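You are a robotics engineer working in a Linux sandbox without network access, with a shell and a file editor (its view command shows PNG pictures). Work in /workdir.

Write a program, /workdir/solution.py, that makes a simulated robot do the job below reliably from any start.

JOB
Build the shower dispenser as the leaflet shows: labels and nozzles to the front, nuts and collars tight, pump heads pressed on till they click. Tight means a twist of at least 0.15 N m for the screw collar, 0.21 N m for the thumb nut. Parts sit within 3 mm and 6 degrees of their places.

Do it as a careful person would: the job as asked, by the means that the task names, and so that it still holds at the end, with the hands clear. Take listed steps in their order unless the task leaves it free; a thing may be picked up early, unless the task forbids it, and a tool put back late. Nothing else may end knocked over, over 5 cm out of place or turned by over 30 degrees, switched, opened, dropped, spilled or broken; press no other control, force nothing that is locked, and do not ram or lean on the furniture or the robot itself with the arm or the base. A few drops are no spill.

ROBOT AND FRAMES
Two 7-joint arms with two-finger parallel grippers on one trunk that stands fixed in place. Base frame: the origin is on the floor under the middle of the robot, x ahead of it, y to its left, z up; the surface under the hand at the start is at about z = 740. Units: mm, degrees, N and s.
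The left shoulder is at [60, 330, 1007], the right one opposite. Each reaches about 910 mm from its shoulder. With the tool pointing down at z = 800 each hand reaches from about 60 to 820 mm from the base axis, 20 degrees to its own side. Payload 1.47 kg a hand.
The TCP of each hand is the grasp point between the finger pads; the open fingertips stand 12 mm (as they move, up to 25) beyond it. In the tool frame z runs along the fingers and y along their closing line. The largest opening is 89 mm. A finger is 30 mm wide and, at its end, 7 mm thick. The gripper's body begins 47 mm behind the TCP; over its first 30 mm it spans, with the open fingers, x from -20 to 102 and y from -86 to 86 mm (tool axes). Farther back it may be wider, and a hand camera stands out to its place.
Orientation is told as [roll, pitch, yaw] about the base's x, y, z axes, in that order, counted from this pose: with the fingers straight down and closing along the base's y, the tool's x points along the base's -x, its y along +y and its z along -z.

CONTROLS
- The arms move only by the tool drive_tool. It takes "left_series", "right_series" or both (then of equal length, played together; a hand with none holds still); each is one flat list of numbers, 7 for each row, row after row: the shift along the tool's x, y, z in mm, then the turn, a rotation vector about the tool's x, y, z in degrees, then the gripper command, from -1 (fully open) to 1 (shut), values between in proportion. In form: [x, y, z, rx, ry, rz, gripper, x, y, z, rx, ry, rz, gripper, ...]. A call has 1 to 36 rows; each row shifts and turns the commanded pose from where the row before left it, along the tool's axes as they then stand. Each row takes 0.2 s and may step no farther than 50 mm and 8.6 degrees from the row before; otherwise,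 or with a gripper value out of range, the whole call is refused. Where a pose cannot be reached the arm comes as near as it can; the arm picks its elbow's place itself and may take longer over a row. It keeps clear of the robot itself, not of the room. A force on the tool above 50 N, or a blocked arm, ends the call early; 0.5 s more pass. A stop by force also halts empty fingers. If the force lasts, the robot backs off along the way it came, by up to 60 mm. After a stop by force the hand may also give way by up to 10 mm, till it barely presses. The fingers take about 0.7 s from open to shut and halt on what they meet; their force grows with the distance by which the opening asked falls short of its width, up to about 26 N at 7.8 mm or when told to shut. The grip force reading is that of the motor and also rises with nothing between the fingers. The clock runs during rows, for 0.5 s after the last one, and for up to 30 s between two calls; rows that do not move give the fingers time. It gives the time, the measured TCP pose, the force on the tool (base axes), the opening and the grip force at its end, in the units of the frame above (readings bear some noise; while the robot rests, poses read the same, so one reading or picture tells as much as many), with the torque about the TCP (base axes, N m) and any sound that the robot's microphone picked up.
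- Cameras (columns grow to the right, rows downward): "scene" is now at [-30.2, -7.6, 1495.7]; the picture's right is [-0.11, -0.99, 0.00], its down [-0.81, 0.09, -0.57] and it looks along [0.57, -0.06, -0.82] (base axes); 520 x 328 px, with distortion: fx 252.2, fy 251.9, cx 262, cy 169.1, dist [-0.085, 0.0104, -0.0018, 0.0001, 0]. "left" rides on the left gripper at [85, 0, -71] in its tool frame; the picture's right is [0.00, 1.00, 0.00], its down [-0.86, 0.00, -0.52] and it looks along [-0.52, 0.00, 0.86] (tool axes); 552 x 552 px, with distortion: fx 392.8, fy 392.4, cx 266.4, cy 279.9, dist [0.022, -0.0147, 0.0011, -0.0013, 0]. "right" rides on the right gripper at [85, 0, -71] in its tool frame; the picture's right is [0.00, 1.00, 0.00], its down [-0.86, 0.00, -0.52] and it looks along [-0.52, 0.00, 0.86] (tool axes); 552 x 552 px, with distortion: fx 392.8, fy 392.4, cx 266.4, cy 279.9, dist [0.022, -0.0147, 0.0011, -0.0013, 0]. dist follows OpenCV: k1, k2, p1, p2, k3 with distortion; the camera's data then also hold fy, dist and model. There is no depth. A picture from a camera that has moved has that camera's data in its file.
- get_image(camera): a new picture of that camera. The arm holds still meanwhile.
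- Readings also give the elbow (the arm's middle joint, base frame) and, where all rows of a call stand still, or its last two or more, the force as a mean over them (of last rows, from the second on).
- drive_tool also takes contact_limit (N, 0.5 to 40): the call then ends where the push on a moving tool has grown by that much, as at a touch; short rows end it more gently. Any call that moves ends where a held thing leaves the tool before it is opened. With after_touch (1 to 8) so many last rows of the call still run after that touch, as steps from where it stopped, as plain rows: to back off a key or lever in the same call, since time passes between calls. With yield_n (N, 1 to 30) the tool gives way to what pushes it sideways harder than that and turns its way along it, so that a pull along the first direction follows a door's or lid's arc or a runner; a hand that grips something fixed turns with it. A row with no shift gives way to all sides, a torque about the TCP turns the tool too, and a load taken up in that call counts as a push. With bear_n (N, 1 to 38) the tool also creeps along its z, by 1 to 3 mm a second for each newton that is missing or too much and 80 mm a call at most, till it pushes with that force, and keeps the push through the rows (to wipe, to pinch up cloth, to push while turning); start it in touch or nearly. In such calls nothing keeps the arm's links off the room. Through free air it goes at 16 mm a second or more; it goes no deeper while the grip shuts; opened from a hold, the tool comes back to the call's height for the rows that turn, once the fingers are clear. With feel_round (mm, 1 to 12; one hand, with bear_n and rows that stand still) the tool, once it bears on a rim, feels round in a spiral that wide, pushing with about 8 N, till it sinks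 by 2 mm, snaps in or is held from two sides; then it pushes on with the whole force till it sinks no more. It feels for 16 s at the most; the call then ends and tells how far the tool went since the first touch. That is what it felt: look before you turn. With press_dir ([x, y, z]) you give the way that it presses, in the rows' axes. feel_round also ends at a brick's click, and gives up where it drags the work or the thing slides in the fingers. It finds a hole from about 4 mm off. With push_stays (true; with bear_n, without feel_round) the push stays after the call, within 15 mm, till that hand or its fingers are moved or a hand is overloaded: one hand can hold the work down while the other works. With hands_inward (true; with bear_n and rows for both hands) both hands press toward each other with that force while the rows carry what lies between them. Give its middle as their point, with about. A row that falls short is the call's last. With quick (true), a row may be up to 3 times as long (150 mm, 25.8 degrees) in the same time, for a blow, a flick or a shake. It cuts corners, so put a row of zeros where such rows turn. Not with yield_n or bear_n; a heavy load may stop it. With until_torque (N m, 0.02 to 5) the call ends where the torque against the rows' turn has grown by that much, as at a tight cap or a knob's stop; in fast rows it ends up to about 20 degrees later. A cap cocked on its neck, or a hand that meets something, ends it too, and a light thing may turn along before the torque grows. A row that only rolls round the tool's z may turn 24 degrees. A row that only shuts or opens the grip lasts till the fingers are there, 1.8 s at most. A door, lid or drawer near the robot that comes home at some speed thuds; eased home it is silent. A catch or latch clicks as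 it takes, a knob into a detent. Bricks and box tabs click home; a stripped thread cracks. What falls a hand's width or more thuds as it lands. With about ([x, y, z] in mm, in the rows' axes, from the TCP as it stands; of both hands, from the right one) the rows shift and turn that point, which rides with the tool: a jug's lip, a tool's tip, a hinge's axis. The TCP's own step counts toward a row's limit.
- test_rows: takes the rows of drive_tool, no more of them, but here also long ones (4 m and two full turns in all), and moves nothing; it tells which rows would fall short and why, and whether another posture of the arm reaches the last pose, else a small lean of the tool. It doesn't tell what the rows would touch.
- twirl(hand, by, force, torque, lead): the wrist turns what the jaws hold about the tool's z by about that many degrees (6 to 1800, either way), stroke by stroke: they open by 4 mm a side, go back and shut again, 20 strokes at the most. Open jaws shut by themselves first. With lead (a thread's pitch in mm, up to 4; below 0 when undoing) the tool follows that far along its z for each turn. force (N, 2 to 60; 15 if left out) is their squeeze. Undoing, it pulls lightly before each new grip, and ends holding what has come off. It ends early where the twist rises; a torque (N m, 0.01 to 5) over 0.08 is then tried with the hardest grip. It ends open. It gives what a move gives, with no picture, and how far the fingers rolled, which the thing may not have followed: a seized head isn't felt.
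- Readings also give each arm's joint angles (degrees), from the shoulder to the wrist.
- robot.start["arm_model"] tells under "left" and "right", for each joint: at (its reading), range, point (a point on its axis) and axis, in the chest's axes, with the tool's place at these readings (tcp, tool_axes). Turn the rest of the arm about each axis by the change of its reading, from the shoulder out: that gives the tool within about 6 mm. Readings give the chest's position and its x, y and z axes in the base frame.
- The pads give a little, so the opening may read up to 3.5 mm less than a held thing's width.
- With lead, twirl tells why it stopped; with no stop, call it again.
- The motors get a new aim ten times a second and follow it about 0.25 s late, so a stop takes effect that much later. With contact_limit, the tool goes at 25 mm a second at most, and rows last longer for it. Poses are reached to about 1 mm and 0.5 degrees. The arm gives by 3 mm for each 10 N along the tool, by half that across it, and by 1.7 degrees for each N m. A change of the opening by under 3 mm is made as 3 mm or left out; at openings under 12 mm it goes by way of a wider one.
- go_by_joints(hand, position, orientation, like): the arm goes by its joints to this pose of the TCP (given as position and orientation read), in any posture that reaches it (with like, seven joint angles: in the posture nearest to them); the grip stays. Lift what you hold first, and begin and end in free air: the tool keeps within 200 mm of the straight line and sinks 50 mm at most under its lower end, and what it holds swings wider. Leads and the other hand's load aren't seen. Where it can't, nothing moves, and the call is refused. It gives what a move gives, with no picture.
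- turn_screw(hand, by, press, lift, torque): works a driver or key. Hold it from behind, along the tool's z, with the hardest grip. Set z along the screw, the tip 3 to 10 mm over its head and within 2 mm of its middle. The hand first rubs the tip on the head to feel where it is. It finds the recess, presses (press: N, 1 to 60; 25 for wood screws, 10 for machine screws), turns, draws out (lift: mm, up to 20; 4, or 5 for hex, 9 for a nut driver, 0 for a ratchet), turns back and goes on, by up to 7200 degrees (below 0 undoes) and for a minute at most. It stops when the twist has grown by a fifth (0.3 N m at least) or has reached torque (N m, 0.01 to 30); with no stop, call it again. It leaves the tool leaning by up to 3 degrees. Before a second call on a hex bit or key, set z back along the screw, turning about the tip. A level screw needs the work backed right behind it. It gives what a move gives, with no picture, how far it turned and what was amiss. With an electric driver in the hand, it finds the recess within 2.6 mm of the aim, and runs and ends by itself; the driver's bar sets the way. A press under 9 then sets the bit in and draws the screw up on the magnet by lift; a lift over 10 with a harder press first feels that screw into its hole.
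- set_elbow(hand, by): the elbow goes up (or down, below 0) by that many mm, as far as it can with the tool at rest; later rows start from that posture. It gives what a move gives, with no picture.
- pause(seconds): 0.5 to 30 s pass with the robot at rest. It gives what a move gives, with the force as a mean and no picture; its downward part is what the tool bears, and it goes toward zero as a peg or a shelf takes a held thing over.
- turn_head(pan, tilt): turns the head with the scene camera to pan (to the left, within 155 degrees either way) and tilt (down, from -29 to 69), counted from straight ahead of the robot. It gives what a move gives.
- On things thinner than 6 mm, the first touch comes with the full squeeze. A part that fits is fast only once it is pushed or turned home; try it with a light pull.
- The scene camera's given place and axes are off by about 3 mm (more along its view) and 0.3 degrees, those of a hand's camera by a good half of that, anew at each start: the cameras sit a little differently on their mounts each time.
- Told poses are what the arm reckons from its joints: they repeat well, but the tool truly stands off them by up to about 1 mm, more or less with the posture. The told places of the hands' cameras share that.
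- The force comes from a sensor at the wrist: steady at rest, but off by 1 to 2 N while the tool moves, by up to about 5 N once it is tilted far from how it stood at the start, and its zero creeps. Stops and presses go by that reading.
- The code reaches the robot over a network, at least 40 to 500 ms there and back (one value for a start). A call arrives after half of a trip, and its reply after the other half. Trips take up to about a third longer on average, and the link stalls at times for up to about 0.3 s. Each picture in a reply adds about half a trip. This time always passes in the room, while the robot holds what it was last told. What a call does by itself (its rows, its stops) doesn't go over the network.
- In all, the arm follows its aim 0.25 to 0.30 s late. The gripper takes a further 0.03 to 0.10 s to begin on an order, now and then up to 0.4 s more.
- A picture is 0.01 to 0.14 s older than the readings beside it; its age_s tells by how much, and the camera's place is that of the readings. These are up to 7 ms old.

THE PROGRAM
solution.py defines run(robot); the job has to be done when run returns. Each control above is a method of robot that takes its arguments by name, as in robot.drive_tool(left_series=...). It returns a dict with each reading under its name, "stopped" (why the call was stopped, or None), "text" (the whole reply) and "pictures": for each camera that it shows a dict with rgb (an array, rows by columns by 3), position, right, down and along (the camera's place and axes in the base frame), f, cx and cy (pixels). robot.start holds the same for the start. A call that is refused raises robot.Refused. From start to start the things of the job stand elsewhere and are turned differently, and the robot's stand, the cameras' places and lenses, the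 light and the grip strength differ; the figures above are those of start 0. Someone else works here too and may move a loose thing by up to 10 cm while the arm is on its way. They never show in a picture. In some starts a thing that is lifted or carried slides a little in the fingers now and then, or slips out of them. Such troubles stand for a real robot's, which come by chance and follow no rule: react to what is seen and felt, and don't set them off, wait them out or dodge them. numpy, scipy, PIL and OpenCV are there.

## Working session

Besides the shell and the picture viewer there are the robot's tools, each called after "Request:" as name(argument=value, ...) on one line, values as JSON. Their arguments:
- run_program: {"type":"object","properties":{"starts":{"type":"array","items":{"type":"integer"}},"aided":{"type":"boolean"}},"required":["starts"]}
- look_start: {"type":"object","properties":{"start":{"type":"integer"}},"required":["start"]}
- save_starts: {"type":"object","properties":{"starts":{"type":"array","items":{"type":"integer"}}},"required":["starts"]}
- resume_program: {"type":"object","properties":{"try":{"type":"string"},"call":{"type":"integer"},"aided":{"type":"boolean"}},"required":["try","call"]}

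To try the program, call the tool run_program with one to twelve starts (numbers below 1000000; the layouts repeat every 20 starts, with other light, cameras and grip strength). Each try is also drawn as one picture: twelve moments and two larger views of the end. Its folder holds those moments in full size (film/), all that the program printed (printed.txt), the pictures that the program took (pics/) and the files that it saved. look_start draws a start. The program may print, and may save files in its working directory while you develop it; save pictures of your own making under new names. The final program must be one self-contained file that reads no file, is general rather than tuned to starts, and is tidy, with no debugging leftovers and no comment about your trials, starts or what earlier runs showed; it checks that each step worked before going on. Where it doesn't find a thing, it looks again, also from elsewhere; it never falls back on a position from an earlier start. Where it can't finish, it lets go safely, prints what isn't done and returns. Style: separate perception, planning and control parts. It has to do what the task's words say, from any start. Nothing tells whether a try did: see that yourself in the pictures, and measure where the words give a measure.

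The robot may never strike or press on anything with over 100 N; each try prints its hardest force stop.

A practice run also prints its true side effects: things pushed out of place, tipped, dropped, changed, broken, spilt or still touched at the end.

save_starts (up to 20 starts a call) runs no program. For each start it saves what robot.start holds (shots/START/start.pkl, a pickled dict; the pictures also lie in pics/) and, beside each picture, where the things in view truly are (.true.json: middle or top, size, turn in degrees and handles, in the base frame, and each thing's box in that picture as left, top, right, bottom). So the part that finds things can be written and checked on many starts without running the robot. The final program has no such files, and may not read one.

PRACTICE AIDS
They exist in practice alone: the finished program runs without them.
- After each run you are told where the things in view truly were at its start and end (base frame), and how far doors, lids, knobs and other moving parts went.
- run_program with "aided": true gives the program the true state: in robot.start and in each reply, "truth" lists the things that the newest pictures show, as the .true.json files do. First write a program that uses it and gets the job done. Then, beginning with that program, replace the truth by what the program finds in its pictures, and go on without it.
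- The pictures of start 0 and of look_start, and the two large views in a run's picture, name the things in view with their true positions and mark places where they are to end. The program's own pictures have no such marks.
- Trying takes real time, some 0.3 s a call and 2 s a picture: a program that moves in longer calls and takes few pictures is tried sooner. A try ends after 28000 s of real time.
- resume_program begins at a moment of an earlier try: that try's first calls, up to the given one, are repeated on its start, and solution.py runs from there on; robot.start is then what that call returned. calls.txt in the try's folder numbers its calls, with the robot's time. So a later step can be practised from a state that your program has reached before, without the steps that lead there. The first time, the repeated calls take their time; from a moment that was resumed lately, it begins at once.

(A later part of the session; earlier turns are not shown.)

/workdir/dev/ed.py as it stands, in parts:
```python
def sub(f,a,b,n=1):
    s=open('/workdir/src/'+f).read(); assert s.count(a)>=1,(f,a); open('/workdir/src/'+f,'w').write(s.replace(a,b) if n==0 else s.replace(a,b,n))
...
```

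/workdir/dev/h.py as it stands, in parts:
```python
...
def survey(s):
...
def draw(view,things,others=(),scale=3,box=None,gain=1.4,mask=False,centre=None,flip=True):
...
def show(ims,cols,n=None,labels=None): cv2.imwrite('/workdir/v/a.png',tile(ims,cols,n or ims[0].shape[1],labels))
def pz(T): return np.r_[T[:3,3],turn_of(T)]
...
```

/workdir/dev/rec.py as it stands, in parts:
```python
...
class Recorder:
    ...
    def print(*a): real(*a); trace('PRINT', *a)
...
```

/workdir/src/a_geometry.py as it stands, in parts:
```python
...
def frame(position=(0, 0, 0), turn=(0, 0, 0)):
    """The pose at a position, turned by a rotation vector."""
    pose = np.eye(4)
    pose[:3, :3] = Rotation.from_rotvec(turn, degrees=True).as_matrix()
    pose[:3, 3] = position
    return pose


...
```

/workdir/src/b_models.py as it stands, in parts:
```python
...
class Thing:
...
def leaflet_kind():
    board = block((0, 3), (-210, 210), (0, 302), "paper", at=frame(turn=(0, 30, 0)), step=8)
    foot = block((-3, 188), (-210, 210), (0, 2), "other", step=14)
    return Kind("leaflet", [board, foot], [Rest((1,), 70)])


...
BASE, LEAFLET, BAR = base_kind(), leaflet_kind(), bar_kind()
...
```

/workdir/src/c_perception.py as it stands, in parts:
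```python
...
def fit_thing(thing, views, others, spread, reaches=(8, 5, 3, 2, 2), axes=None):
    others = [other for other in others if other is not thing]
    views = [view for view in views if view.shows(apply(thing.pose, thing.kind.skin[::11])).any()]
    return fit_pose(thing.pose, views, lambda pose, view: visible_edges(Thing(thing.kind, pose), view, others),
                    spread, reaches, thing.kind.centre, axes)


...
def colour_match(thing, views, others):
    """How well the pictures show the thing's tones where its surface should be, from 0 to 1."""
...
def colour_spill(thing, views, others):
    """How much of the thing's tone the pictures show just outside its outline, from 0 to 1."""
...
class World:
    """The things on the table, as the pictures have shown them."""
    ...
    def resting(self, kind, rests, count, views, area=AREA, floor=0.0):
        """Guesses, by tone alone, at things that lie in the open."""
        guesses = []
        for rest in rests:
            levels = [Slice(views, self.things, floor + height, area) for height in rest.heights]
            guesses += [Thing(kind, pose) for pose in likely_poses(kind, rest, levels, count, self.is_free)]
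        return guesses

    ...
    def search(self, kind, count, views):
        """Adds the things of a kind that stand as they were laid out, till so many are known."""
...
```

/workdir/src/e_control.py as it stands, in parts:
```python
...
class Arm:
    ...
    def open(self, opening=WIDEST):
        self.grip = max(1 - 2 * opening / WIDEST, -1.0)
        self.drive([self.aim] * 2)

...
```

```bash
cd /workdir && cat src/f_job.py; cat dev/build.sh; cat dev/rec.py; cat dev/t.py; cat dev/h.py
```

```text
# ======================================================================================
# The job
# ======================================================================================

FIRST_SCAN = ((300, 350, 20), (470, 350, 15), (640, 350, 15), (640, 110, 0), (470, 110, 0), (300, 110, 0))
SECOND_SCAN = ((230, 480, 90), (420, 560, 130), (600, 420, 180), (620, 140, 180), (450, 140, 180), (450, 360, 180),
               (250, 250, 90), (220, 60, 0))
SEEN = 0.4          # this share of a thing's edges has to show in a close picture
ATTEMPTS = 8        # for each step, counting those that only move its part to a better place
NUDGES = ((0, 0), (0, 0), (-1, 0), (1, 0), (-2, 0), (2, 0), (0, 1), (0, -1))    # from try to try at a seat


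class Job:
    """Finds the parts and fits them one by one, looking and feeling whether each step has worked."""

    def __init__(self, robot):
        self.robot, self.steps = robot, leaflet_steps()
        self.arms = {hand: Arm(robot, hand) for hand in SIDE}
        self.world, self.views = None, []
        self.in_doubt = True        # whether things may have moved since the table was looked over
        self.room_made = False
        self.plan, self.hold = None, None   # what a hand is about, and the tool's pose in the held thing's frame
        self.tried = collections.Counter()

    # ---------------------------------------------------------------- what is where

    @property
    def base(self):
        return self.world.of(BASE)[0]

    def built(self):
        return self.world.of(BASE) + [step.part for step in self.steps if step.part]

    def loose(self, kind):
        return [thing for thing in self.world.of(kind) if thing not in self.built()]

    def seat(self, step):
        """Where the part of a step belongs, centred on the part that it goes on."""
        seat = self.base.pose @ frame(step.seat)
        if step.on and step.on.part:
            seat[:2, 3] = apply(step.on.part.pose, (0, 0, step.on.kind.corners[:, 2].max()))[:2]
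        return seat

    def missing(self):
        return [kind for kind, count in STOCK.items() for _ in range(count - len(self.world.of(kind)))]

    def survey(self, step):
        """Looks over the whole table, and from other sides too if something is missing."""
        laid_out = not (self.world and self.world.of(BASE))
        self.views.clear()
        for scan in (FIRST_SCAN, SECOND_SCAN):
            self.views += [view for arm in self.arms.values() for view in arm.scan(scan)]
            self.world = self.world or World(self.views)
            if laid_out:
                scene = View(self.robot.get_image(camera="scene")["pictures"]["scene"])
                scene.classify(table_colour([scene]))
                self.world.take_stock(self.views, scene)
            else:
                self.follow_changes(step)
            trace("survey", len(self.world.things), [kind.name for kind in self.missing()])  #DEV
            if not self.missing():
                break
        if not self.world.of(BASE):
            raise Trouble("the base is not to be seen")
        self.in_doubt = self.room_made = False

    def follow_changes(self, step):
        """Forgets the things that are no longer where they were, and looks for them."""
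        built = self.built()
        if not self.world.still_shows(self.base, self.views):
            self.world.find_again(built, self.views)
        for thing in self.world.besides(*built):
            if thing.kind not in (LEAFLET, BAR_REST) and not self.world.still_shows(thing, self.views):
                self.world.forget(thing)
        for kind in self.missing():
            self.seek(kind, step)

    def special_places(self, kind, step):
        """Guesses at a thing that is in its holder, or on its seat."""
        heights = np.unique([0, step.loose, step.entry]) if kind is step.kind else []
        return self.world.in_holder(kind) + [Thing(kind, raised(self.seat(step), height)) for height in heights]

    def seek(self, kind, step):
        """Looks for a thing that has fallen or been moved, and examines the likeliest places."""
        guesses = self.special_places(kind, step) + self.world.lying_anyhow(kind, self.views)
        examined = []
        for merit, guess in ranked(guesses, self.views, self.world.things, World.LEVEL):
            is_new = all(norm(guess.centre - place) > 30 for place in examined)
            if merit > World.ENOUGH / 4 and len(examined) < 3 and is_new and self.world.has_room_for(guess):
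                trace("seek", kind.name, merit * 100, guess.centre, guess.lean)  #DEV
                if self.examine(guess, step):
                    return
                examined.append(guess.centre)

    def examine(self, guess, step):
        """Looks from several sides at where a thing may be. Adds it to the world if it is there."""
        top = np.r_[guess.centre[:2], apply(guess.pose, guess.kind.corners)[:, 2].max()]
        self.world.things.append(guess)
        try:
            views = [view for bearing in (180, 60, -60) for view in self.look_from(top, bearing, 170)]
        finally:
            self.world.forget(guess)
        nearby = [other for other in self.special_places(guess.kind, step) if norm(other.centre - guess.centre) < 40]
        return bool(views) and self.world.identify(guess, nearby, views, self.views)

    def look_from(self, point, bearing, height):
        """Has a parked hand take a picture of a point, with the camera toward the bearing."""
        for hand, route in itertools.islice(viewpoints(self.world.things, point, bearing, height), 6):
            arm = self.arms[hand]
            if arm.can_follow(route):
                arm.travel(route)
                view = arm.look()
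                self.withdraw(arm)
                return [view]
        return []

    def read_label(self, thing):
        """Finds where a thing has its label, looking at further sides if need be."""
        views = list(self.views)
        for turn in range(4):
            sides = find_label(thing, views, self.world.things)
            if not sides:
                return
            toward = sum(sides[:2]) if turn == 0 else sides[turn % len(sides)]
            views += self.look_from(thing.centre, heading(toward), 200)
        self.world.forget(thing)
        raise Trouble(f"the label of the {thing.kind.name} is not to be seen")

    def sight(self, thing, views, spread):
        """Finds a thing anew in close pictures; the last of them has to show it."""
        others = self.world.besides(thing)
        fit = fit_closely(thing, views, others, spread)
        last = fit_thing(Thing(thing.kind, fit.pose), views[-1:], others, (0.5, 0.5, 0.5, 0, 0, 0), (2,))
        trace(f"sight {fit.support:.2f} {last.support:.2f} {last.count}", change(thing.pose, fit.pose))  #DEV
        if last.support < SEEN:
            self.world.forget(thing)
            raise Trouble(f"the {thing.kind.name} is no longer where it was")
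        thing.pose = kept_level(thing.pose, fit, views[-1])

    def find_seat(self, step, views):
        """Measures the dispenser, and the part that the step's part goes on, in close pictures."""
        built = self.built()
        before = self.base.pose  #DEV
        fit = fit_together(built, views, self.world.besides(*built), (1.5, 1.5, 1.5, 0, 0, 0.3))
        trace(f"built {fit.support:.2f} {fit.count}", change(before, fit.pose))  #DEV
        if fit.support < SEEN * 0.8 and fit.count > 100:
            raise Trouble("the dispenser is no longer where it was")
        if step.on:
            fit = fit_thing(step.on.part, views, self.world.things, (1, 1, 1, 0, 0, 0), (6, 4, 3, 2, 2))
            trace(f"on {fit.support:.2f} {fit.count}", change(step.on.part.pose, fit.pose)[:3], change(step.on.part.pose, kept_level(step.on.part.pose, fit, views[-1]))[:2])  #DEV
            step.on.part.pose = kept_level(step.on.part.pose, fit, views[-1])

    # ---------------------------------------------------------------- taking and carrying

    def workable(self, candidates):
        """The first of the plans that has not failed before, and that the arm can follow from where it is."""
        for plan in itertools.islice(candidates, 25):
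            route = [*plan.approach, plan.pick.tool, *plan.carry, plan.place.tool]
            if self.tried[plan.pick.hand, plan.pick.grasp] < 2 and self.arms[plan.pick.hand].can_follow(route):
                return plan
            trace("short", plan.pick.hand)  #DEV
        return None

    def take(self, plan):
        """Grasps a thing, looking at it from above and from close by."""
        arm, thing, grasp = self.arms[plan.pick.hand], plan.thing, plan.pick.grasp
        self.plan, thing.pose = plan, plan.pick.pose
        turning = 0 if thing.kind.period == ROUND and abs(thing.pose[2, 2]) > 0.99 else 4
        arm.travel(plan.approach)
        arm.open(plan.pick.opening)
        views = []
        for spread in (3, 2):
            views.append(arm.look())
            self.sight(thing, views, (spread, spread, 2, 0, 0, turning))
            arm.settle(raised(thing.pose @ grasp.hold, HOVER - 15))
        if arm.feel(thing.pose @ grasp.hold, step=3) and arm.tool[2, 3] > (thing.pose @ grasp.hold)[2, 3] + 3.5:
            self.world.forget(thing)
            raise Trouble(f"something is in the way of the fingers at the {thing.kind.name}")
        self.sight(thing, views + [arm.look()], (1, 1, 2, 0, 0, turning))
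        arm.settle(thing.pose @ grasp.hold, 1.0)
        arm.shut()
        self.world.forget(thing)
        trace("width", arm.opening, change(thing.pose @ grasp.hold, arm.tool, arm.tool))  #DEV
        if not -4 < arm.opening - grasp.width < 2.5:
            raise Trouble(f"the fingers missed the {thing.kind.name}")
        view = arm.look()
        self.hold = inv(fit_gripped(thing, grasp, view, arm.tool, self.world.things, turning / 2)) @ arm.tool
        return arm

    def lift_out(self, arm, height):
        if arm.feel(raised(arm.aim, height), 12, 3):
            raise Trouble(f"the {self.plan.thing.kind.name} does not come free")

    def carry(self, arm):
        """Lifts the held thing, gently at first, and takes it to above its place."""
        rise = self.plan.carry[0][2, 3] - arm.tool[2, 3]
        self.lift_out(arm, min(rise, 18))
        arm.travel([raised(arm.aim, max(rise - 18, 0)), *self.plan.carry])

    def check_hold(self, arm):
        """Looks where the held thing is in the fingers. Gives the view of what lies beyond it."""
        thing, view = self.plan.thing, arm.look()
        thing.pose = arm.tool @ inv(self.hold)
        fit = fit_held(thing, view, arm.tool, self.world.things)
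        if arm.opening < 3 or fit.support < SEEN / 2:
            raise Trouble(f"the {thing.kind.name} is not in the fingers as it was")
        thing.pose, self.hold = fit.pose, inv(fit.pose) @ arm.tool
        return view.without(thing.pose, thing.kind.solids)

    def let_go(self, arm, opening=None):
        """Counts the held thing among the resting ones again, and opens the fingers."""
        thing = self.plan.thing
        thing.pose, self.hold = arm.tool @ inv(self.hold), None
        self.world.things.append(thing)
        if opening:
            arm.open(opening)
        return thing

    def withdraw(self, arm):
        """Parks an empty hand."""
        if not arm.is_parked:
            route = Room(self.world.things).route(arm.hand, arm.aim, parked(arm.hand), hand_hulls(arm.opening))
            arm.park(arm.wound(arm.aim, route or [raised(arm.aim, 100), parked(arm.hand)], 28, 8))

    def put_down(self, arm, stance):
        """Lowers the held thing from above a pose till it touches, and lets it go."""
        goal = stance.pose @ self.hold
        arm.settle(raised(goal, 20))
        arm.feel(raised(goal, -2.5), 4, 2)
        thing = self.let_go(arm, stance.opening)
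        thing.pose[2, 3] = stance.pose[2, 3]
        arm.back_off(HOVER)
        self.withdraw(arm)
        return thing

    def relay(self, plan, step):
        """Takes a thing to an open place on the table."""
        trace("RELAY", plan.thing.kind.name, plan.pick.hand, plan.cost, plan.thing.centre, plan.thing.lean, plan.place.pose[:3, 3], Thing(None, plan.place.pose).lean)  #DEV
        arm = self.take(plan)
        self.carry(arm)
        self.check_hold(arm)
        thing = self.put_down(arm, plan.place)
        if thing.lean > 2 or thing.pose[2, 3] > TABLE + 0.5:
            self.world.forget(thing)
            self.examine(thing, step)

    # ---------------------------------------------------------------- fitting a part

    def lower_in(self, arm, step, goal, offset):
        """Lowers the held part onto its seat, feeling round where it is caught. Tells whether it went in."""
        def height():
            return arm.tool[2, 3] - goal[2, 3]

        def is_home(slack=step.slack):
            trace(f"touch h={height():.1f}", (arm.tool - goal)[:2, 3], arm.force, arm.heard)  #DEV
            return "snap" in arm.heard if step.clicks else height() < step.loose + slack

        arm.heard = ""
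        arm.settle(frame((*offset, height())) @ goal, 0.5)
        for _ in range(3):
            for limit in (7, 18) if step.clicks else (3.5,):
                arm.feel(raised(arm.aim, goal[2, 3] - 2 - 0.6 * limit - arm.aim[2, 3]), limit)
                if is_home():
                    return True
            before = height()
            is_in_hole = arm.feel_round(20 if step.clicks else 9)
            if is_home() or (is_in_hole and before - height() < 1 and is_home(2 * step.slack)):
                return True
            if before - height() < 2:
                break
        return step.clicks and height() < -1

    def put_in(self, arm, step, alike, is_on_seat):
        """Brings the held part onto its seat, with a new look before each try. Gives the tool's goal."""
        views = []
        for turn, offset in enumerate(NUDGES):
            for above in (5,) if turn else () if is_on_seat else (25, 5):
                aim = raised(self.seat(step) @ alike @ self.hold, step.entry + above)
                if aim[2, 3] > arm.tool[2, 3] + 3:
                    self.lift_out(arm, aim[2, 3] - arm.tool[2, 3])
                arm.settle(aim, 1.5)
                views = views[-1:] + [self.check_hold(arm)]
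                self.find_seat(step, views)
            goal = self.seat(step) @ alike @ self.hold
            if self.lower_in(arm, step, goal, offset):
                return goal
        raise Trouble(f"the {step.name} does not go in")

    def tighten(self, arm, step, height):
        """Screws a nut or collar down till the twist has risen to its torque."""
        turns_left = (height + 4) / step.lead * 360
        while turns_left > 0:
            stopped, rolled = arm.twirl(float(np.clip(turns_left, 60, 1800)), step.lead, step.torque)
            trace("twirl", stopped, rolled, arm.tool[2, 3], arm.heard)  #DEV
            if stopped and "torque asked for" in stopped:
< truncated lines 298-322 >
...ER - 15)
        self.confirm(arm, step, part, alike)
        self.withdraw(arm)

    def confirm(self, arm, step, part, alike):
        """Looks whether a part sits in its place."""
        view, built = arm.look(), self.built()
        part.pose = self.seat(step) @ alike
        fit_together(built, [view], self.world.besides(*built), (1.5, 1.5, 1.5, 0, 0, 0.3))
        part.pose = self.seat(step) @ alike
        fit = fit_closely(part, [view], self.world.things, (1, 1, 3, 0, 0, 0 if step.kind.period == ROUND else 3))
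        trace(f"confirm {fit.support:.2f} {fit.count}", change(part.pose, fit.pose))  #DEV
        distance, angle = gap_between(part.pose, fit.pose)
        if fit.support < SEEN or distance > 4 or angle > 5:
            self.world.forget(part)
            raise Trouble(f"the {step.name} does not sit in its place")
        part.pose, step.part = kept_level(part.pose, fit, view), part

    # ---------------------------------------------------------------- the whole

    def make_room(self, step):
        """Moves into the open a small part that could not be grasped beside the finished dispenser."""
        for kind in (COLLAR, HEAD):
            its_step = next(other for other in self.steps if other.kind is kind)
            earlier, seat = self.steps[:self.steps.index(its_step)], self.seat(its_step)
            for thing in self.loose(kind):
                later = [other for other in self.world.things if other.kind not in [one.kind for one in earlier]]
                later += [Thing(one.kind, self.seat(one)) for one in earlier]
                if not is_handy(later, thing, seat, its_step):
                    plan = self.workable(plans_to_relay(self.world, later, thing, seat, its_step))
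                    if plan:
                        self.relay(plan, step)
        self.room_made = True

    def do_step(self, step):
        """One attempt at a step: it fits the part, or moves it to where it can be grasped better."""
        if self.in_doubt or not self.loose(step.kind):
            self.survey(step)
        if step.kind in BOTTLES.values() and not self.room_made:
            self.make_room(step)
        things, seat = self.loose(step.kind), self.seat(step)
        if not things:
            raise Trouble(f"no {step.kind.name} is to be found")
        for thing in things:
            if thing.kind.label and not thing.front_known:
                self.read_label(thing)
        on_seat = [thing for thing in things if norm((thing.centre - apply(seat, thing.kind.centre))[:2]) < 30]
        firsts = [next(plans_to_seat(self.world.things, thing, seat, step), None) for thing in on_seat or things]
        for first in sorted(filter(None, firsts), key=lambda plan: plan.cost):
            plan = self.workable(plans_to_seat(self.world.things, first.thing, seat, step))
            if plan:
                return self.fit_part(plan, step)
        for thing in sorted(on_seat or things, key=lambda thing: thing.lean):
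            plan = self.workable(plans_to_relay(self.world, self.world.things, thing, seat, step))
            if plan:
                return self.relay(plan, step)
        self.tried.clear()
        self.world.things = self.world.besides(*things)
        raise Trouble(f"there is no way to take the {step.kind.name} to its place")

    def put_back(self, arm):
        """Returns the held thing to where it was taken from."""
        plan = self.plan
        hulls = hand_hulls(arm.opening, plan.thing.kind, self.hold)
        route = Room(self.world.things).route(arm.hand, arm.aim, raised(plan.pick.tool, plan.lift), hulls)
        if route is None:
            raise Trouble(f"there is no way back with the {plan.thing.kind.name}")
        self.lift_out(arm, route[0][2, 3] - arm.aim[2, 3])
        arm.travel(route)
        arm.feel(raised(plan.pick.tool, 20), step=3)
        self.put_down(arm, plan.pick)

    def recover(self, arm):
        """After trouble: puts back what a hand holds, and parks it."""
        for last_resort in (False, True, True):
            try:
                if arm.is_parked:
                    break
                arm.stop()
                if self.hold is not None and arm.opening > 3 and not last_resort:
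                    self.put_back(arm)
                else:
                    arm.open(min(arm.opening + 8, WIDEST))
                    self.withdraw(arm)
            except (Trouble, self.robot.Refused) as trouble:
                print(f"Trouble: {trouble}.")

    def attempt(self, step):
        self.plan = self.hold = None
        try:
            self.do_step(step)
        except (Trouble, self.robot.Refused) as trouble:
            print(f"Trouble: {trouble}.")
            for arm in self.arms.values():
                self.recover(arm)
            if self.plan:
                self.tried[self.plan.pick.hand, self.plan.pick.grasp] += 1
            self.in_doubt = True

    def build(self):
        for arm in self.arms.values():
            arm.park([raised(arm.aim, CEILING - arm.aim[2, 3]), parked(arm.hand)])
        for step in self.steps:
            self.tried.clear()
            for _ in range(ATTEMPTS):
                if not step.part:
                    self.attempt(step)
            if not step.part:
                return


def run(robot):
    job = Job(robot)
    job.build()
    undone = [step.name for step in job.steps if not step.part]
    print("Not done: " + ", ".join(undone) + "." if undone else "The dispenser is built.")
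#!/bin/bash
# dev/build.sh [final]
cd /workdir
if [ "$1" = final ]; then cat src/[a-z]_*.py | grep -v '#DEV$' > solution.py; else cat src/[a-z]_*.py dev/rec.py $1 > solution.py; fi
python3 -c "import ast;ast.parse(open('solution.py').read())"; wc -l solution.py


# ---- development recorder (never part of the final file)
import pickle as _pickle, time as _time
DEBUG = []
_trace = []; _count = [0]
def trace(*a):
    f = lambda v: np.array2string(np.round(v, 1) + 0.0, separator=',', suppress_small=True).replace(' ', '') if isinstance(v, np.ndarray) else '%.1f' % v if isinstance(v, float) else str(v)
    if _trace: _trace[0].write(f'{_count[0]} ' + ' '.join(map(f, a)) + '\n'); _trace[0].flush()
    elif VERBOSE: __builtins__.print(*map(f, a)) if hasattr(__builtins__, 'print') else __builtins__['print'](*map(f, a))
VERBOSE = False
def change(a, b, axes=None):
    R = np.eye(3) if axes is None else axes[:3, :3]
    return np.r_[(b - a)[:3, 3] @ R, turn_of(b @ inv(a)) @ R]
class Recorder:
    def __init__(s, robot):
        s.robot = robot; s.Refused = robot.Refused; s.start = robot.start; s.file = open('log.pkl', 'wb')
        _trace.append(open('trace.txt', 'w'))
        s.put('start', {}, robot.start)
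    def put(s, name, kw, r):
        if isinstance(r, dict):
            r = dict(r)
            if r.get('pictures'): r['pictures'] = {k: dict(p, rgb=np.asarray(p['rgb'])) for k, p in r['pictures'].items()}
            if r.get('heard') and 'snap' not in str(r['heard']): trace('HEARD', r['heard'])
        _pickle.dump((name, kw, r), s.file); s.file.flush()
    def __getattr__(s, name):
        def call(**kw):
            _count[0] += 1
            try: r = getattr(s.robot, name)(**kw)
            except s.Refused as e:
                s.put(name, kw, 'REFUSED ' + str(e)); trace('REFUSED', name, e); raise
            s.put(name, kw, r); return r
        return call
_run = run
def run(robot):
    global print
    real = print
    def print(*a): real(*a); trace('PRINT', *a)
    _run(Recorder(robot))
exec(open('/workdir/dev/h.py').read())
def one(s):
    cv2.setNumThreads(1); DEBUG.clear()
    V,T=survey(s); t0=time.time(); H=V[1:7]+V[15:21] if len(sys.argv)>1 else V[1:]; W=World(H); out=f'{s:2d} '
    W.take_stock(H,V[0])
    for k,n in STOCK.items():
        f=W.of(k); tr=[t for t in T if t.kind is k]; e=max([min([norm(t.pose[:2,3]-g.pose[:2,3]) for g in f]+[99]) for t in tr]+[0])
        lo,hi=min([g.merit for g in f]+[9]),max([g.merit for g in DEBUG if g.kind is k and not any(overlaps(g,x) for x in f)]+[0])
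        if len(f)!=n or lo<0.3 or hi>lo-0.12 or e>3.5: out+=f"{k.name[-9:]}{'' if len(f)==n else '!!'} {lo*100:2.0f}/{hi*100:2.0f} {e:.0f}|"
    out+=' hy %.0f '%max(abs(wrapped(heading(t.pose[:2,0])-heading(min(W.of(HEAD),key=lambda g:norm(g.centre-t.centre)).pose[:2,0]))) for t in T if t.kind is HEAD)
    out+=' gone:'+','.join(t.kind.name for t in W.things if t.kind not in (LEAFLET,BAR_REST) and not W.still_shows(t,H))
    for k in BOTTLES.values():
        b=W.of(k)[0]; un=find_label(b,H,W.things); tr=[t for t in T if t.kind is k][0]
        out+=(' ?' if un else ' ok' if abs(wrapped(heading(b.pose[:2,0])-heading(tr.pose[:2,0])))<5 else ' WRONG')
        if un: b.pose=b.pose@frame(turn=(0,0,90*round(wrapped(heading(tr.pose[:2,0])-heading(b.pose[:2,0]))/90)))
    return out+f' {len(W.things)} {time.time()-t0:.0f}s',([(t.kind.name,t.pose) for t in W.things],W.table)
from multiprocessing import Pool
R=Pool(2).map(one,range(20))
for r in R: print(r[0])
if len(sys.argv)==1: pickle.dump([r[1] for r in R],open('dev/found.pkl','wb'))
import sys,glob,pickle,time,os; sys.path.insert(0,'/workdir/dev')
from lg import load,pics,tile,bgr
exec(''.join(open(f).read() for f in sorted(glob.glob('/workdir/src/[a-z]_*.py'))+['/workdir/dev/rec.py']))
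np.set_printoptions(suppress=True,precision=2,linewidth=170)
def tool_of(r,h): return tool_frame(r[h+'_position'],*r[h+'_orientation'])
def hand_view(pic,tool,mount,w):
    v=View(pic,tool@mount).without(tool,finger_hulls(round(w))); v.tool=tool; v.w=w; return v
_S=None
def survey(s):
    global _S
    _S=_S or pickle.load(open('/workdir/dev/set.pkl','rb')); d=_S[s]
    M={h:camera_mount([p['pic'] for p in d['pics'] if p['hand']==h][:6]) for h in SIDE}
    V=[View(p['pic']) if p['hand']=='scene' else hand_view(p['pic'],tool_of(p['r'],p['hand']),M[p['hand']],p['r'][p['hand']+'_gripper_width']) for p in d['pics']]
    for v,p in zip(V,d['pics']): v.camera=p['hand']
    for c in ('scene','left','right'):
        W=[v for v in V if v.camera==c]; tab=table_colour(W)
        for v in W: v.classify(tab)
    return V,truth_things(d['truth'])
def truth_things(tr):
    out=[]; C={'shampoo':'orange','conditioner':'green','body':'blue'}
    for t in tr:
        n=t['name']; c=C.get(n.split()[0]); x,y,z=t['centre']; yaw=t['yaw']+90
        k=BOTTLES[c] if 'bottle' in n else TAGS[c] if n.endswith(' tag') else {'locking bar':BAR,'thumb nut':NUT,'screw collar':COLLAR,'pump head':HEAD,'pump insert':INSERT}.get(n)
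        if k is None: continue
        T=frame((x,y,t['foot_top_z'][0]),(0,0,yaw))
        if k is HEAD: T=T@frame((10.5,0,0))
        if k is BAR: T[2,3]=t['centre'][2]-2.2
        th=Thing(k,T); th.t=t; out.append(th)
    return out
def oldviews(run):
    return [hand_view(l['pic'],l['tool'],l['mount'],l['w']) for l in pickle.load(open(glob.glob(f'/workdir/runs/{run}*')[0]+'/views.pkl','rb'))]
def draw(view,things,others=(),scale=3,box=None,gain=1.4,mask=False,centre=None,flip=True):
    im=(255*(view.smooth[...,::-1]/64/255.)**(1/gain)).astype(np.uint8)
    if mask: im=np.where(view.open[...,None]>0,im,(im//2+np.array([90,0,0],np.uint8)))
    im=cv2.resize(im,None,fx=scale,fy=scale,interpolation=cv2.INTER_CUBIC)
    for t in things:
        E=visible_edges(t,view,[o for o in list(others)+list(things) if o is not t])
        for p in (view.project(apply(t.pose,E[:,:3]))+0.5)*scale-0.5: cv2.circle(im,(int(p[0]*16),int(p[1]*16)),14,(0,0,255),-1,cv2.LINE_AA,4)
    if box:
        c=(view.project(things[0].centre if centre is None else centre)+.5)*scale; im=cv2.getRectSubPix(im,(box,box),(float(c[0]),float(c[1])))
    return im[::-1,::-1].copy() if flip else im
def show(ims,cols,n=None,labels=None): cv2.imwrite('/workdir/v/a.png',tile(ims,cols,n or ims[0].shape[1],labels))
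def pz(T): return np.r_[T[:3,3],turn_of(T)]
def calib(make,p0,cases,steps,spread,rounds=4,reach=3,sig=0.6,verbose=True):
    """cases: list of [pose, views, others]"""
    p=np.array(p0,float); steps=np.array(steps,float)
    def cost(k):
        tot=0;n=0
        for pose,views,others in cases:
            for v in views:
                E=visible_edges(Thing(k,pose),v,others)
                if not len(E): continue
                E=moved_edges(pose,E); px,ac,st=find_edges(v,E,reach); m=((v.project(E[:,:3])-px)*ac).sum(1)
                tot+=(np.minimum(st/5,1)*(np.exp(-.5*(m/sig)**2)+.3*np.exp(-.5*(m/(4*sig))**2))).sum(); n+=len(m)
        return tot/n
    for r in range(rounds):
        k=make(*p)
        for c in cases: c[0]=fit_thing(Thing(k,c[0]),c[1],c[2],spread,(max(reach,3),2,2)).pose
        best=cost(k)
        for i in np.flatnonzero(steps):
            for sgn in (1,-1):
                moved=False
                for _ in range(8):
                    q=p.copy(); q[i]+=sgn*steps[i]; c=cost(make(*q))
                    if c<=best: break
                    p,best,moved=q,c,True
                if moved: break
        if verbose: print(r,round(best,3),p)
        if r%2: steps/=2
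    return p

PAL={'table':(140,180,200),'pale':(255,255,255),'dark':(0,0,0),'wood':(30,70,130),'brass':(0,230,230),'orange':(0,120,255),'green':(0,200,0),'blue':(255,60,0)}
def toneimg(t): return np.clip(sum(t[k][...,None]/255.*np.array(c) for k,c in PAL.items()),0,255).astype(np.uint8)

def runviews(run,classify=True):
    L=load(run); M={h:camera_mount([p['pic'] for p in pics(L) if p['hand']==h][:6]) for h in SIDE}; V=[]
    for p in pics(L):
        v=View(p['pic']) if p['hand']=='scene' else hand_view(p['pic'],tool_of(p['r'],p['hand']),M[p['hand']],p['r'][p['hand']+'_gripper_width'])
        v.camera=p['hand']; v.call=p['i']; v.truth=p['truth']; V.append(v)
    if classify:
        for c in {v.camera for v in V}:
            W=[v for v in V if v.camera==c]; tab=table_colour(W[:6])
            for v in W: v.classify(tab)
    return V

KINDS={k.name:k for k in [BASE,LEAFLET,BAR,NUT,INSERT,COLLAR,HEAD,STAND,RACK,BAR_REST,*BOTTLES.values(),*TAGS.values()]}
def found_world(s):
    th,table=pickle.load(open('/workdir/dev/found.pkl','rb'))[s]; W=World.__new__(World); W.table=table; W.things=[Thing(KINDS[n],p,True) for n,p in th]; return W

def topview(things,centre,half=150,n=470,tools=()):
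    im=np.full((n,n,3),225,np.uint8); k=n/2/half
    def P(p): return np.int32(np.c_[n/2-(p[:,1]-centre[1])*k,n/2-(p[:,0]-centre[0])*k])
    S=sorted([(apply(t.pose,s.corners),s.tone) for t in things for s in t.kind.solids],key=lambda a:a[0][:,2].max())
    for c,tone in S:
        h=cv2.convexHull(P(c)); cv2.fillConvexPoly(im,h,PAL.get(tone,(150,150,150)) if tone!='dark' else (70,70,70)); cv2.polylines(im,[h],True,(0,0,0),1)
    for T,hulls in tools:
        for h in hulls: cv2.polylines(im,[cv2.convexHull(P(apply(T,h.corners)))],True,(0,0,255),1)
    return im

def state_world():
    th,table=pickle.load(open('/workdir/dev/state.pkl','rb')); W=World.__new__(World); W.table=table; W.things=[Thing(KINDS[n],p,True) for n,p in th]; return W
```

```bash
cd /workdir && sed -n 292,326p src/f_job.py; cat dev/t3.py; cat dev/ed.py; cat dev/mkx.py; cat dev/replay.py
```

```text
        """Screws a nut or collar down till the twist has risen to its torque."""
        turns_left = (height + 4) / step.lead * 360
        while turns_left > 0:
            stopped, rolled = arm.twirl(float(np.clip(turns_left, 60, 1800)), step.lead, step.torque)
            trace("twirl", stopped, rolled, arm.tool[2, 3], arm.heard)  #DEV
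            if stopped and "torque asked for" in stopped:
                return
            turns_left -= max(rolled, 200)
        raise Trouble(f"the {step.name} does not get tight")

    def fit_part(self, plan, step):
        """Takes a part to its place and makes it fast."""
        trace("PLAN", step.name, plan.pick.hand, plan.cost, plan.thing.centre, plan.thing.lean, "tilt", np.degrees(np.arcsin(plan.place.tool[2, 0])))  #DEV
        alike = inv(raised(self.seat(step), step.loose)) @ plan.place.pose
        distance, angle = gap_between(plan.pick.pose, plan.place.pose)
        is_on_seat = distance < step.loose + 3 and angle < 10
        arm = self.take(plan)
        if not is_on_seat:
            self.carry(arm)
        goal = self.put_in(arm, step, alike, is_on_seat)
        height = max(arm.tool[2, 3] - goal[2, 3], 0)
        from_above = self.seat(step) @ alike @ step.kind.grasps[0].hold
        is_from_above = gap_between(arm.tool, raised(from_above, height))[0] < 2
        part = self.let_go(arm, None if step.torque and is_from_above else plan.place.opening)
        if step.torque and not is_from_above:
            arm.back_off(25)
            arm.settle(raised(from_above, height + 25))
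            arm.feel(raised(from_above, height), step=3)
        if step.torque:
            self.tighten(arm, step, height)
        arm.back_off(HOVER - 15)
        self.confirm(arm, step, part, alike)
        self.withdraw(arm)

    def confirm(self, arm, step, part, alike):
exec(open('/workdir/dev/h.py').read())
print({k.name:len(k.grasps) for k in KINDS.values()})
def one(s):
    W=found_world(s); base=W.of(BASE)[0]; out=f'{s:2d} '; t0=time.time(); done=[]
    T=truth_things(pickle.load(open('dev/set.pkl','rb'))[s]['truth']); r=W.of(RACK)[0]
    W.things=[t for t in W.things if 'tag' not in t.kind.name]+[Thing(TAGS[c],r.pose@frame((0,y,5))) for c,y in (('orange',-55),('blue',0),('green',55))]
    for st in leaflet_steps():
        seat=base.pose@frame(st.seat); best=None; C=[t for t in W.of(st.kind) if t not in done]
        for th in C:
            room=Room([t for t in W.things if t is not th])
            for pick,place in itertools.islice(transfers(room,th,[raised(seat,st.loose)],min(st.entry,50)+25,heading(base.pose[:2,0])),25):
                hl=hand_hulls(pick.grasp.width,st.kind,pick.grasp.hold)
                r=room.route(pick.hand,pick.tool,raised(place.tool,st.entry-st.loose+25),hl)
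                r0=room.route(pick.hand,parked(pick.hand),raised(pick.tool,HOVER),hand_hulls(pick.opening))
                c=pick.cost+place.cost+pick.grasp.cost
                if r and r0:
                    if not best or c<best[0]: best=(c,th,pick,place,r)
                    break
        if best is None: out+=f' {st.name}!!'; th=C[0]
        else:
            c,th,pick,place,r=best; tilt=np.degrees(np.arcsin(pick.tool[2,0]))
            out+=f' {pick.hand[0]}{c:.0f}'+(f'/{tilt:.0f}' if abs(tilt)>1 else '')+('N' if st.kind is HEAD and pick.grasp.width>30 else '')
        th.pose=seat; done.append(th)
    return out+f' {time.time()-t0:.0f}s'
from multiprocessing import Pool
for r in Pool(2).map(one,range(20)): print(r)
def sub(f,a,b,n=1):
    s=open('/workdir/src/'+f).read(); assert s.count(a)>=1,(f,a); open('/workdir/src/'+f,'w').write(s.replace(a,b) if n==0 else s.replace(a,b,n))
def between(f,a,b,new):
    s=open('/workdir/src/'+f).read(); i=s.index(a); j=s.index(b,i) if b else len(s); open('/workdir/src/'+f,'w').write(s[:i]+new+s[j:])
"""python3 dev/mkx.py X Y DONE [extra file]: build that starts with DONE steps already built"""
import sys,os
x,y,n=sys.argv[1:4]
open('/workdir/dev/x3.py','w').write(f'''
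_winit = World.__init__
def _run(robot):
    job = Job(robot)
    def init(self, views):
        _winit(self, views)
        base = Thing(BASE, frame(({x}, {y}, TABLE))); self.things = [base]
        for step in job.steps[:{n}]:
            step.part = Thing(step.kind, base.pose @ frame(step.seat), True); self.things.append(step.part)
        fit_together(self.things, views, [], (5, 5, 1, 0, 0, 1)); fit_together(self.things, views, [], (5, 5, 1, 0, 0, 1))
    World.__init__ = init
    job.build()
    print("undone", [step.name for step in job.steps if not step.part])
'''+(open(sys.argv[4]).read() if len(sys.argv)>4 else ''))
os.system('/workdir/dev/build.sh dev/x3.py')
"""python3 dev/replay.py RUN CALL : replays a run's own program offline, pickles the things at that call"""
import sys,pickle,os,resource,time; sys.path.insert(0,'/workdir/dev')
os.environ['OMP_NUM_THREADS']='1'
run,stop=sys.argv[1],int(sys.argv[2])
src=open(run+'/solution.py').read()
G={'__name__':'__main__'}; G=globals(); _r,_s=run,stop
exec(compile(src,'solution.py','exec'),G)
class Stop(BaseException): pass
class Fake:
    class Refused(Exception): pass
    def __init__(s): s.f=open(_r+'/log.pkl','rb'); s.start=pickle.load(s.f)[2]; s.n=0
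    def __getattr__(s,name):
        def call(**kw):
            s.n+=1
            if s.n>=_s: raise Stop
            n,k,r=pickle.load(s.f); assert n==name,(s.n,n,name)
            if isinstance(r,str): raise s.Refused(r)
            return r
        return call
job=Job(Fake()); t0=time.time()
try: job.build()
except Stop: pass
pickle.dump(([(t.kind.name,t.pose) for t in job.world.things],job.world.table),open('/workdir/dev/state.pkl','wb'))
print('time',time.time()-t0,'peak MB',resource.getrusage(resource.RUSAGE_SELF).ru_maxrss/1024)
```

```bash
cd /workdir && time python3 dev/t.py 2>&1 | tail -40
```

```text
 0 leaflet!! 900/ 7 0| hy 4  gone: ok ok ok 22 43s
 1  hy 4  gone: ? ok ? 23 48s
 2 leaflet!! 900/ 8 0| hy 6  gone: ok ok ok 22 46s
 3 leaflet!! 900/ 3 0| hy 5  gone: ? ? ok 22 43s
 4 leaflet!! 900/ 5 0| hy 3  gone: ok ? ? 22 44s
 5 leaflet!! 900/ 9 0| hy 5  gone: ? ok ? 22 45s
 6  hy 4  gone: ok ? ok 23 48s
 7 leaflet!! 900/ 7 0|pump head 29/ 0 99| hy 9  gone: ? ok ok 22 42s
 8 leaflet!! 900/ 7 0| hy 3  gone: ok ok ok 22 41s
 9 leaflet!! 900/ 3 0| hy 5  gone: ? ? ok 22 44s
10 leaflet!! 900/ 5 0| hy 4  gone: ? ? ? 22 42s
11 leaflet!! 900/ 3 0| hy 6  gone: ok ok ? 22 42s
12 leaflet!! 900/ 4 0| hy 4  gone: ok ok ok 22 46s
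13 leaflet!! 900/ 4 0|pump head 37/31 2| hy 4  gone: ok ok ? 22 42s
14 pump head!! 46/20 99| hy 134  gone: ok ok ok 22 44s
15 leaflet!! 900/ 5 0|mp insert 82/ 0 4| hy 3  gone: ok ? ok 22 45s
16 leaflet!! 900/ 8 0|pump head 25/ 0 78| hy 52  gone: ok ? ok 22 45s
17  hy 3  gone: ok ? ok 23 45s
18 leaflet!! 900/ 6 0| hy 7  gone: ? ? ? 22 26s
19 leaflet!! 900/ 5 0| hy 6  gone: ? ok ? 22 23s
real	7m35.841s
user	14m28.345s
sys	0m7.640s
```

```bash
cd /workdir && grep -n -i -B2 -A12 "leaflet" dev/src_022/c_perception.py | head -120; grep -n -i "leaflet" dev/src_022/f_job.py dev/src_022/b_models.py; sed -n '/^def likely_poses/,/^def overlaps/p' dev/src_022/c_perception.py;  sed -n '/^class World/,$p' dev/src_022/c_perception.py
```

```text
435-        """Looks for every thing that is not yet known, the large ones first."""
436-        self.search(BASE, 1, views, BASE.rests)
437:        self.search(LEAFLET, 1, views + [scene], LEAFLET.rests)
438-        for kind in (STAND, RACK, *BOTTLES.values()):
439-            self.search(kind, 1, views, kind.rests[:1])
440-        self.search_holder(STAND, [INSERT], 10, views)
441-        self.search_holder(RACK, TAGS.values(), 5, views)
442-        for bar in self.search(BAR, 1, views, BAR.rests[:1]):
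443-            if not self.of(BAR_REST):
444-                self.things.append(Thing(BAR_REST, raised(bar.pose, TABLE - bar.pose[2, 3])))
445-        for kind, count in ((NUT, 2), (COLLAR, 3), (HEAD, 3)):
446-            self.search(kind, count, views, kind.rests[:1])
447-
448-    def find_label(self, bottle, views):
449-        """Turns a bottle's frame to its label, if that can be told. Gives the sides not seen."""
dev/src_022/f_job.py:24:        self.robot, self.steps = robot, leaflet_steps()
dev/src_022/f_job.py:50:        kinds = [BASE, LEAFLET] + [step.kind for step in self.steps]
dev/src_022/f_job.py:59:        kept = self.built() + self.world.of(LEAFLET) + self.world.of(BAR_REST) if self.world.of(BASE) else []
dev/src_022/b_models.py:146:def leaflet_kind():
dev/src_022/b_models.py:149:    return Kind("leaflet", [board, foot], [Rest(frame((-90, 0, 0)), (1,), 70)])
dev/src_022/b_models.py:202:BASE, LEAFLET, BAR = base_kind(), leaflet_kind(), bar_kind()
dev/src_022/b_models.py:228:def leaflet_steps():
dev/src_022/b_models.py:229:    """The steps of the leaflet, in their order."""
def likely_poses(kind, rest, levels, count, allowed):
    """The best few poses, by tone alone, of a kind that rests in a given way."""
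    yaws = np.arange(-rest.turns / 2, rest.turns / 2 + 0.1, min(15.0, 600 / kind.radius))
    scores = np.zeros((len(yaws), *levels[0].points.shape[:2]), np.float32)
    for level, height in zip(levels, rest.heights):
        maps = level.tone(kind.tone)
        for sign, shape in zip((1, -1), stencils(kind, rest.pose, height)):
            for score, yaw in zip(scores, yaws):
                turn = cv2.getRotationMatrix2D((len(shape) // 2,) * 2, float(yaw), 1)
                turned = cv2.warpAffine(shape, turn, shape.shape)
                total, cover = (cv2.filter2D(image, -1, turned, borderType=cv2.BORDER_CONSTANT) for image in maps)
                score += sign * total / np.maximum(cover, 0.7 * turned.sum()) / len(levels)
    places = levels[0].points * (1, 1, 0) + (0, 0, TABLE)
    best, which, poses = scores.max(0) * allowed(places), scores.argmax(0), []
    while len(poses) < count and best.max() > 0.15:
        cell = np.unravel_index(best.argmax(), best.shape)
        poses.append(frame(places[cell], (0, 0, yaws[which[cell]])) @ rest.pose)
        best[norm(places - places[cell], axis=2) < 18] = 0
    return poses


def overlaps(thing, other):
class World:
    """The things on the table, as the pictures have shown them."""

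    AREA = ((120, 1000), (-780, 780))
    ENOUGH = 0.2        # the merit from which a thing counts as seen

    def __init__(self, views):
        self.things = []
        level = Slice(views, [], 0, self.AREA)
        bare = cv2.morphologyEx(np.uint8(level.tone("table")[0] > 0.75), cv2.MORPH_OPEN, np.ones((15, 15)))
        _, labels, stats, _ = cv2.connectedComponentsWithStats(bare)
        corners = level.points[labels == 1 + stats[1:, cv2.CC_STAT_AREA].argmax()]
        self.table = ConvexHull(corners[:, :2]).equations

    def inside_table(self, points):
        """How far the points are within the table's edges."""
        return -(points[..., :2] @ self.table[:, :2].T + self.table[:, 2]).max(-1)

    def is_free(self, places):
        """Which places on the table are taken by no known thing."""
        flat = places.reshape(-1, 3)
        free = self.inside_table(flat) > 0
        for thing in self.things:
            near = np.flatnonzero(norm((flat - thing.centre)[:, :2], axis=1) < thing.kind.radius + 6)
            for solid, height in itertools.product(thing.kind.solids, (1, 13)):
                free[near] &= solid.distance(apply(inv(thing.pose), flat[near] + (0, 0, height))) > 5
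        return free.reshape(places.shape[:-1])

    def of(self, kind):
        return [thing for thing in self.things if thing.kind is kind]

    def forget(self, thing):
        self.things = [other for other in self.things if other is not thing]

    def adopt(self, guesses, count, views, spread):
        """Fits the guessed things, and adds the best ones that the pictures bear out."""
        fits = [(*judged(guess, views, self.things, spread), guess.kind) for guess in guesses]
        found = []
        for merit, pose, kind in sorted(fits, key=lambda fit: -fit[0]):
            thing = Thing(kind, pose)
            thing.merit = merit; DEBUG.append(thing)  #DEV
            if merit > self.ENOUGH and len(found) < count:
                if not any(overlaps(thing, other) for other in self.things):
                    found.append(thing)
                    self.things.append(thing)
        return found

    def search(self, kind, count, views, rests, area=AREA):
        """Looks on the table till so many things of a kind are known."""
        missing, guesses = count - len(self.of(kind)), []
        for rest in rests if missing > 0 else []:
            levels = [Slice(views, self.things, height, area) for height in rest.heights]
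            guesses += [Thing(kind, pose) for pose in likely_poses(kind, rest, levels, missing + 3, self.is_free)]
        return self.adopt(guesses, missing, views, (6, 6, 1, 0, 0, 8))

    def search_holder(self, holder_kind, kinds, height, views):
        """Tells by their tones what stands in the places of a stand or rack."""
        for holder, y in itertools.product(self.of(holder_kind), HOLDER_PLACES):
            guesses = [Thing(kind, holder.pose @ frame((0, y, height))) for kind in kinds]
            matches = [colour_match(guess, views, self.things) for guess in guesses]
            best = guesses[int(np.argmax(matches))]
            best.merit = max(matches); DEBUG.append(best)  #DEV
            if max(matches) > 0.3 and not any(overlaps(best, other) for other in self.things if other is not holder):
                self.things.append(best)

    def take_stock(self, views, scene):
        """Looks for every thing that is not yet known, the large ones first."""
        self.search(BASE, 1, views, BASE.rests)
        self.search(LEAFLET, 1, views + [scene], LEAFLET.rests)
        for kind in (STAND, RACK, *BOTTLES.values()):
            self.search(kind, 1, views, kind.rests[:1])
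        self.search_holder(STAND, [INSERT], 10, views)
        self.search_holder(RACK, TAGS.values(), 5, views)
        for bar in self.search(BAR, 1, views, BAR.rests[:1]):
            if not self.of(BAR_REST):
                self.things.append(Thing(BAR_REST, raised(bar.pose, TABLE - bar.pose[2, 3])))
        for kind, count in ((NUT, 2), (COLLAR, 3), (HEAD, 3)):
            self.search(kind, count, views, kind.rests[:1])

    def find_label(self, bottle, views):
        """Turns a bottle's frame to its label, if that can be told. Gives the sides not seen."""
        sides = label_evidence(bottle, views, self.things)
        unseen = [k for k, side in enumerate(sides) if side is None]
        best = int(np.argmax([side or 0.0 for side in sides]))
        if (sides[best] or 0.0) > 0.5 or len(unseen) == 1:
            side = best if (sides[best] or 0.0) > 0.5 else unseen[0]
            bottle.pose, bottle.front_known = bottle.pose @ frame(turn=(0, 0, 90 * side)), True
            return []
        return [bottle.pose @ frame(turn=(0, 0, 90 * k)) for k in unseen or range(4)]
```

```bash
cd /workdir && cat > /tmp/d1.py <<'E'
exec(open('/workdir/dev/h.py').read())
s=int(sys.argv[1]); V,T=survey(s); H=V[1:]; W=World(H)
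W.search(BASE,1,H)
vs=H+[V[0]]
G=W.resting(LEAFLET,LEAFLET.rests,4,vs)
for g in G:
    f=fit_thing(g,vs,W.things,W.LEVEL,(8,5,4,3,2,2)); t=Thing(LEAFLET,f.pose)
    print(pz(g.pose),pz(f.pose),f.support,f.count,colour_match(t,vs,W.things),colour_spill(t,vs,W.things))
show([draw(V[0],G[:1],scale=2,flip=False)],1)
E
python3 /tmp/d1.py 0; diff <(sed -n '/^def colour_match/,/^class Slice/p' dev/src_022/c_perception.py) <(sed -n '/^def colour_match/,/^class Slice/p' src/c_perception.py); diff <(sed -n '/^def judged/,/^def /p' dev/src_022/c_perception.py) <(sed -n '/^def judged/,/^def /p' src/c_perception.py);  diff <(sed -n '/def classify/,/^def /p' dev/src_022/c_perception.py) <(sed -n '/def classify/,/^def /p' src/c_perception.py)
```

```text
[349.63 -24.27 741.5    0.     0.   -12.32] [350.78 -25.57 741.5    0.     0.   -12.08] 0.1518624641833811 698 0.4116906844841179 0.21647696476964767
[339.63 -68.27 741.5    0.     0.   -12.32] [341.42 -70.31 741.5    0.     0.   -11.75] 0.24499229583975346 649 0.40147157858223165 0.26522501074628835
[353.63  -6.27 741.5    0.     0.   -12.32] [355.35  -4.32 741.5    0.     0.   -11.89] 0.18611111111111112 720 0.3970353842135834 0.2499503598907917
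[345.63 -42.27 741.5    0.     0.   -12.32] [347.38 -42.22 741.5    0.     0.   -11.87] 0.17888563049853373 682 0.40759814514603937 0.27281346749226004
1,2c1,2
< def judged(thing, views, others, spread, reaches=(8, 5, 4, 3, 2, 2), axes=None):
<     """Fits a guessed thing to the pictures. Gives its merit, from 0 to 1, and its pose."""
---
> def judged(thing, views, others, spread, reaches=(8, 5, 4, 3, 2, 2)):
>     """Fits a guessed thing to the pictures. Gives its merit, from 0 to 1, and the fitted thing."""
4c4
<     fit = fit_thing(thing, views, others, spread, reaches, axes)
---
>     fit = fit_thing(thing, views, others, spread, reaches)
7c7
<     return fit.support * colour * min(fit.count / 40, 1), fit.pose
---
>     return fit.support * colour * min(fit.count / 40, 1), fitted
10c10
< def label_evidence(bottle, views, others):
---
> def ranked(guesses, views, others, spread):
3c3
<         logs = np.log((self.smooth + 6) / (np.float32(table) + 6))
---
>         logs = np.log((self.smooth / np.float32(self.FINE) + 6) / (np.float32(table) + 6))
```

```bash
cd /workdir && python3 - <<'E'
exec(open('dev/ed.py').read())
sub('b_models.py','"paper", at=frame(turn=(0, 30, 0)), step=8)','"paper", at=frame((0, 0, 1.5), (0, 30, 0)), step=8)')
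s=open('dev/t.py').read()
s=s.replace("R=Pool(2).map(one,range(20))","R=Pool(2).map(one,eval(sys.argv[2]) if len(sys.argv)>2 else range(20))").replace("if len(sys.argv)>1 else V[1:]","if len(sys.argv)>1 and sys.argv[1]=='first' else V[1:]")
open('dev/t.py','w').write(s)
E
time python3 dev/t.py first "[7,14,16,13,0,2]"
```

```text
multiprocessing.pool.RemoteTraceback: 
"""
Traceback (most recent call last):
  File "/workdir/dev/t.py", line 10, in one
    out+=' hy %.0f '%max(abs(wrapped(heading(t.pose[:2,0])-heading(min(W.of(HEAD),key=lambda g:norm(g.centre-t.centre)).pose[:2,0]))) for t in T if t.kind is HEAD)
                     ~~~^^^^^^^^^^^^^^^^^^^^^^^^^^^^^^^^^^^^^^^^^^^^^^^^^^^^^^^^^^^^^^^^^^^^^^^^^^^^^^^^^^^^^^^^^^^^^^^^^^^^^^^^^^^^^^^^^^^^^^^^^^^^^^^^^^^^^^^^^^^
  File "/workdir/dev/t.py", line 10, in <genexpr>
    out+=' hy %.0f '%max(abs(wrapped(heading(t.pose[:2,0])-heading(min(W.of(HEAD),key=lambda g:norm(g.centre-t.centre)).pose[:2,0]))) for t in T if t.kind is HEAD)
                                                                   ~~~^^^^^^^^^^^^^^^^^^^^^^^^^^^^^^^^^^^^^^^^^^^^^^^^^
ValueError: min() iterable argument is empty
"""

The above exception was the direct cause of the following exception:

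Traceback (most recent call last):
  File "/workdir/dev/t.py", line 18, in <module>
    R=Pool(2).map(one,eval(sys.argv[2]) if len(sys.argv)>2 else range(20))
ValueError: min() iterable argument is empty

real	1m39.897s
user	3m12.012s
sys	0m3.009s
```

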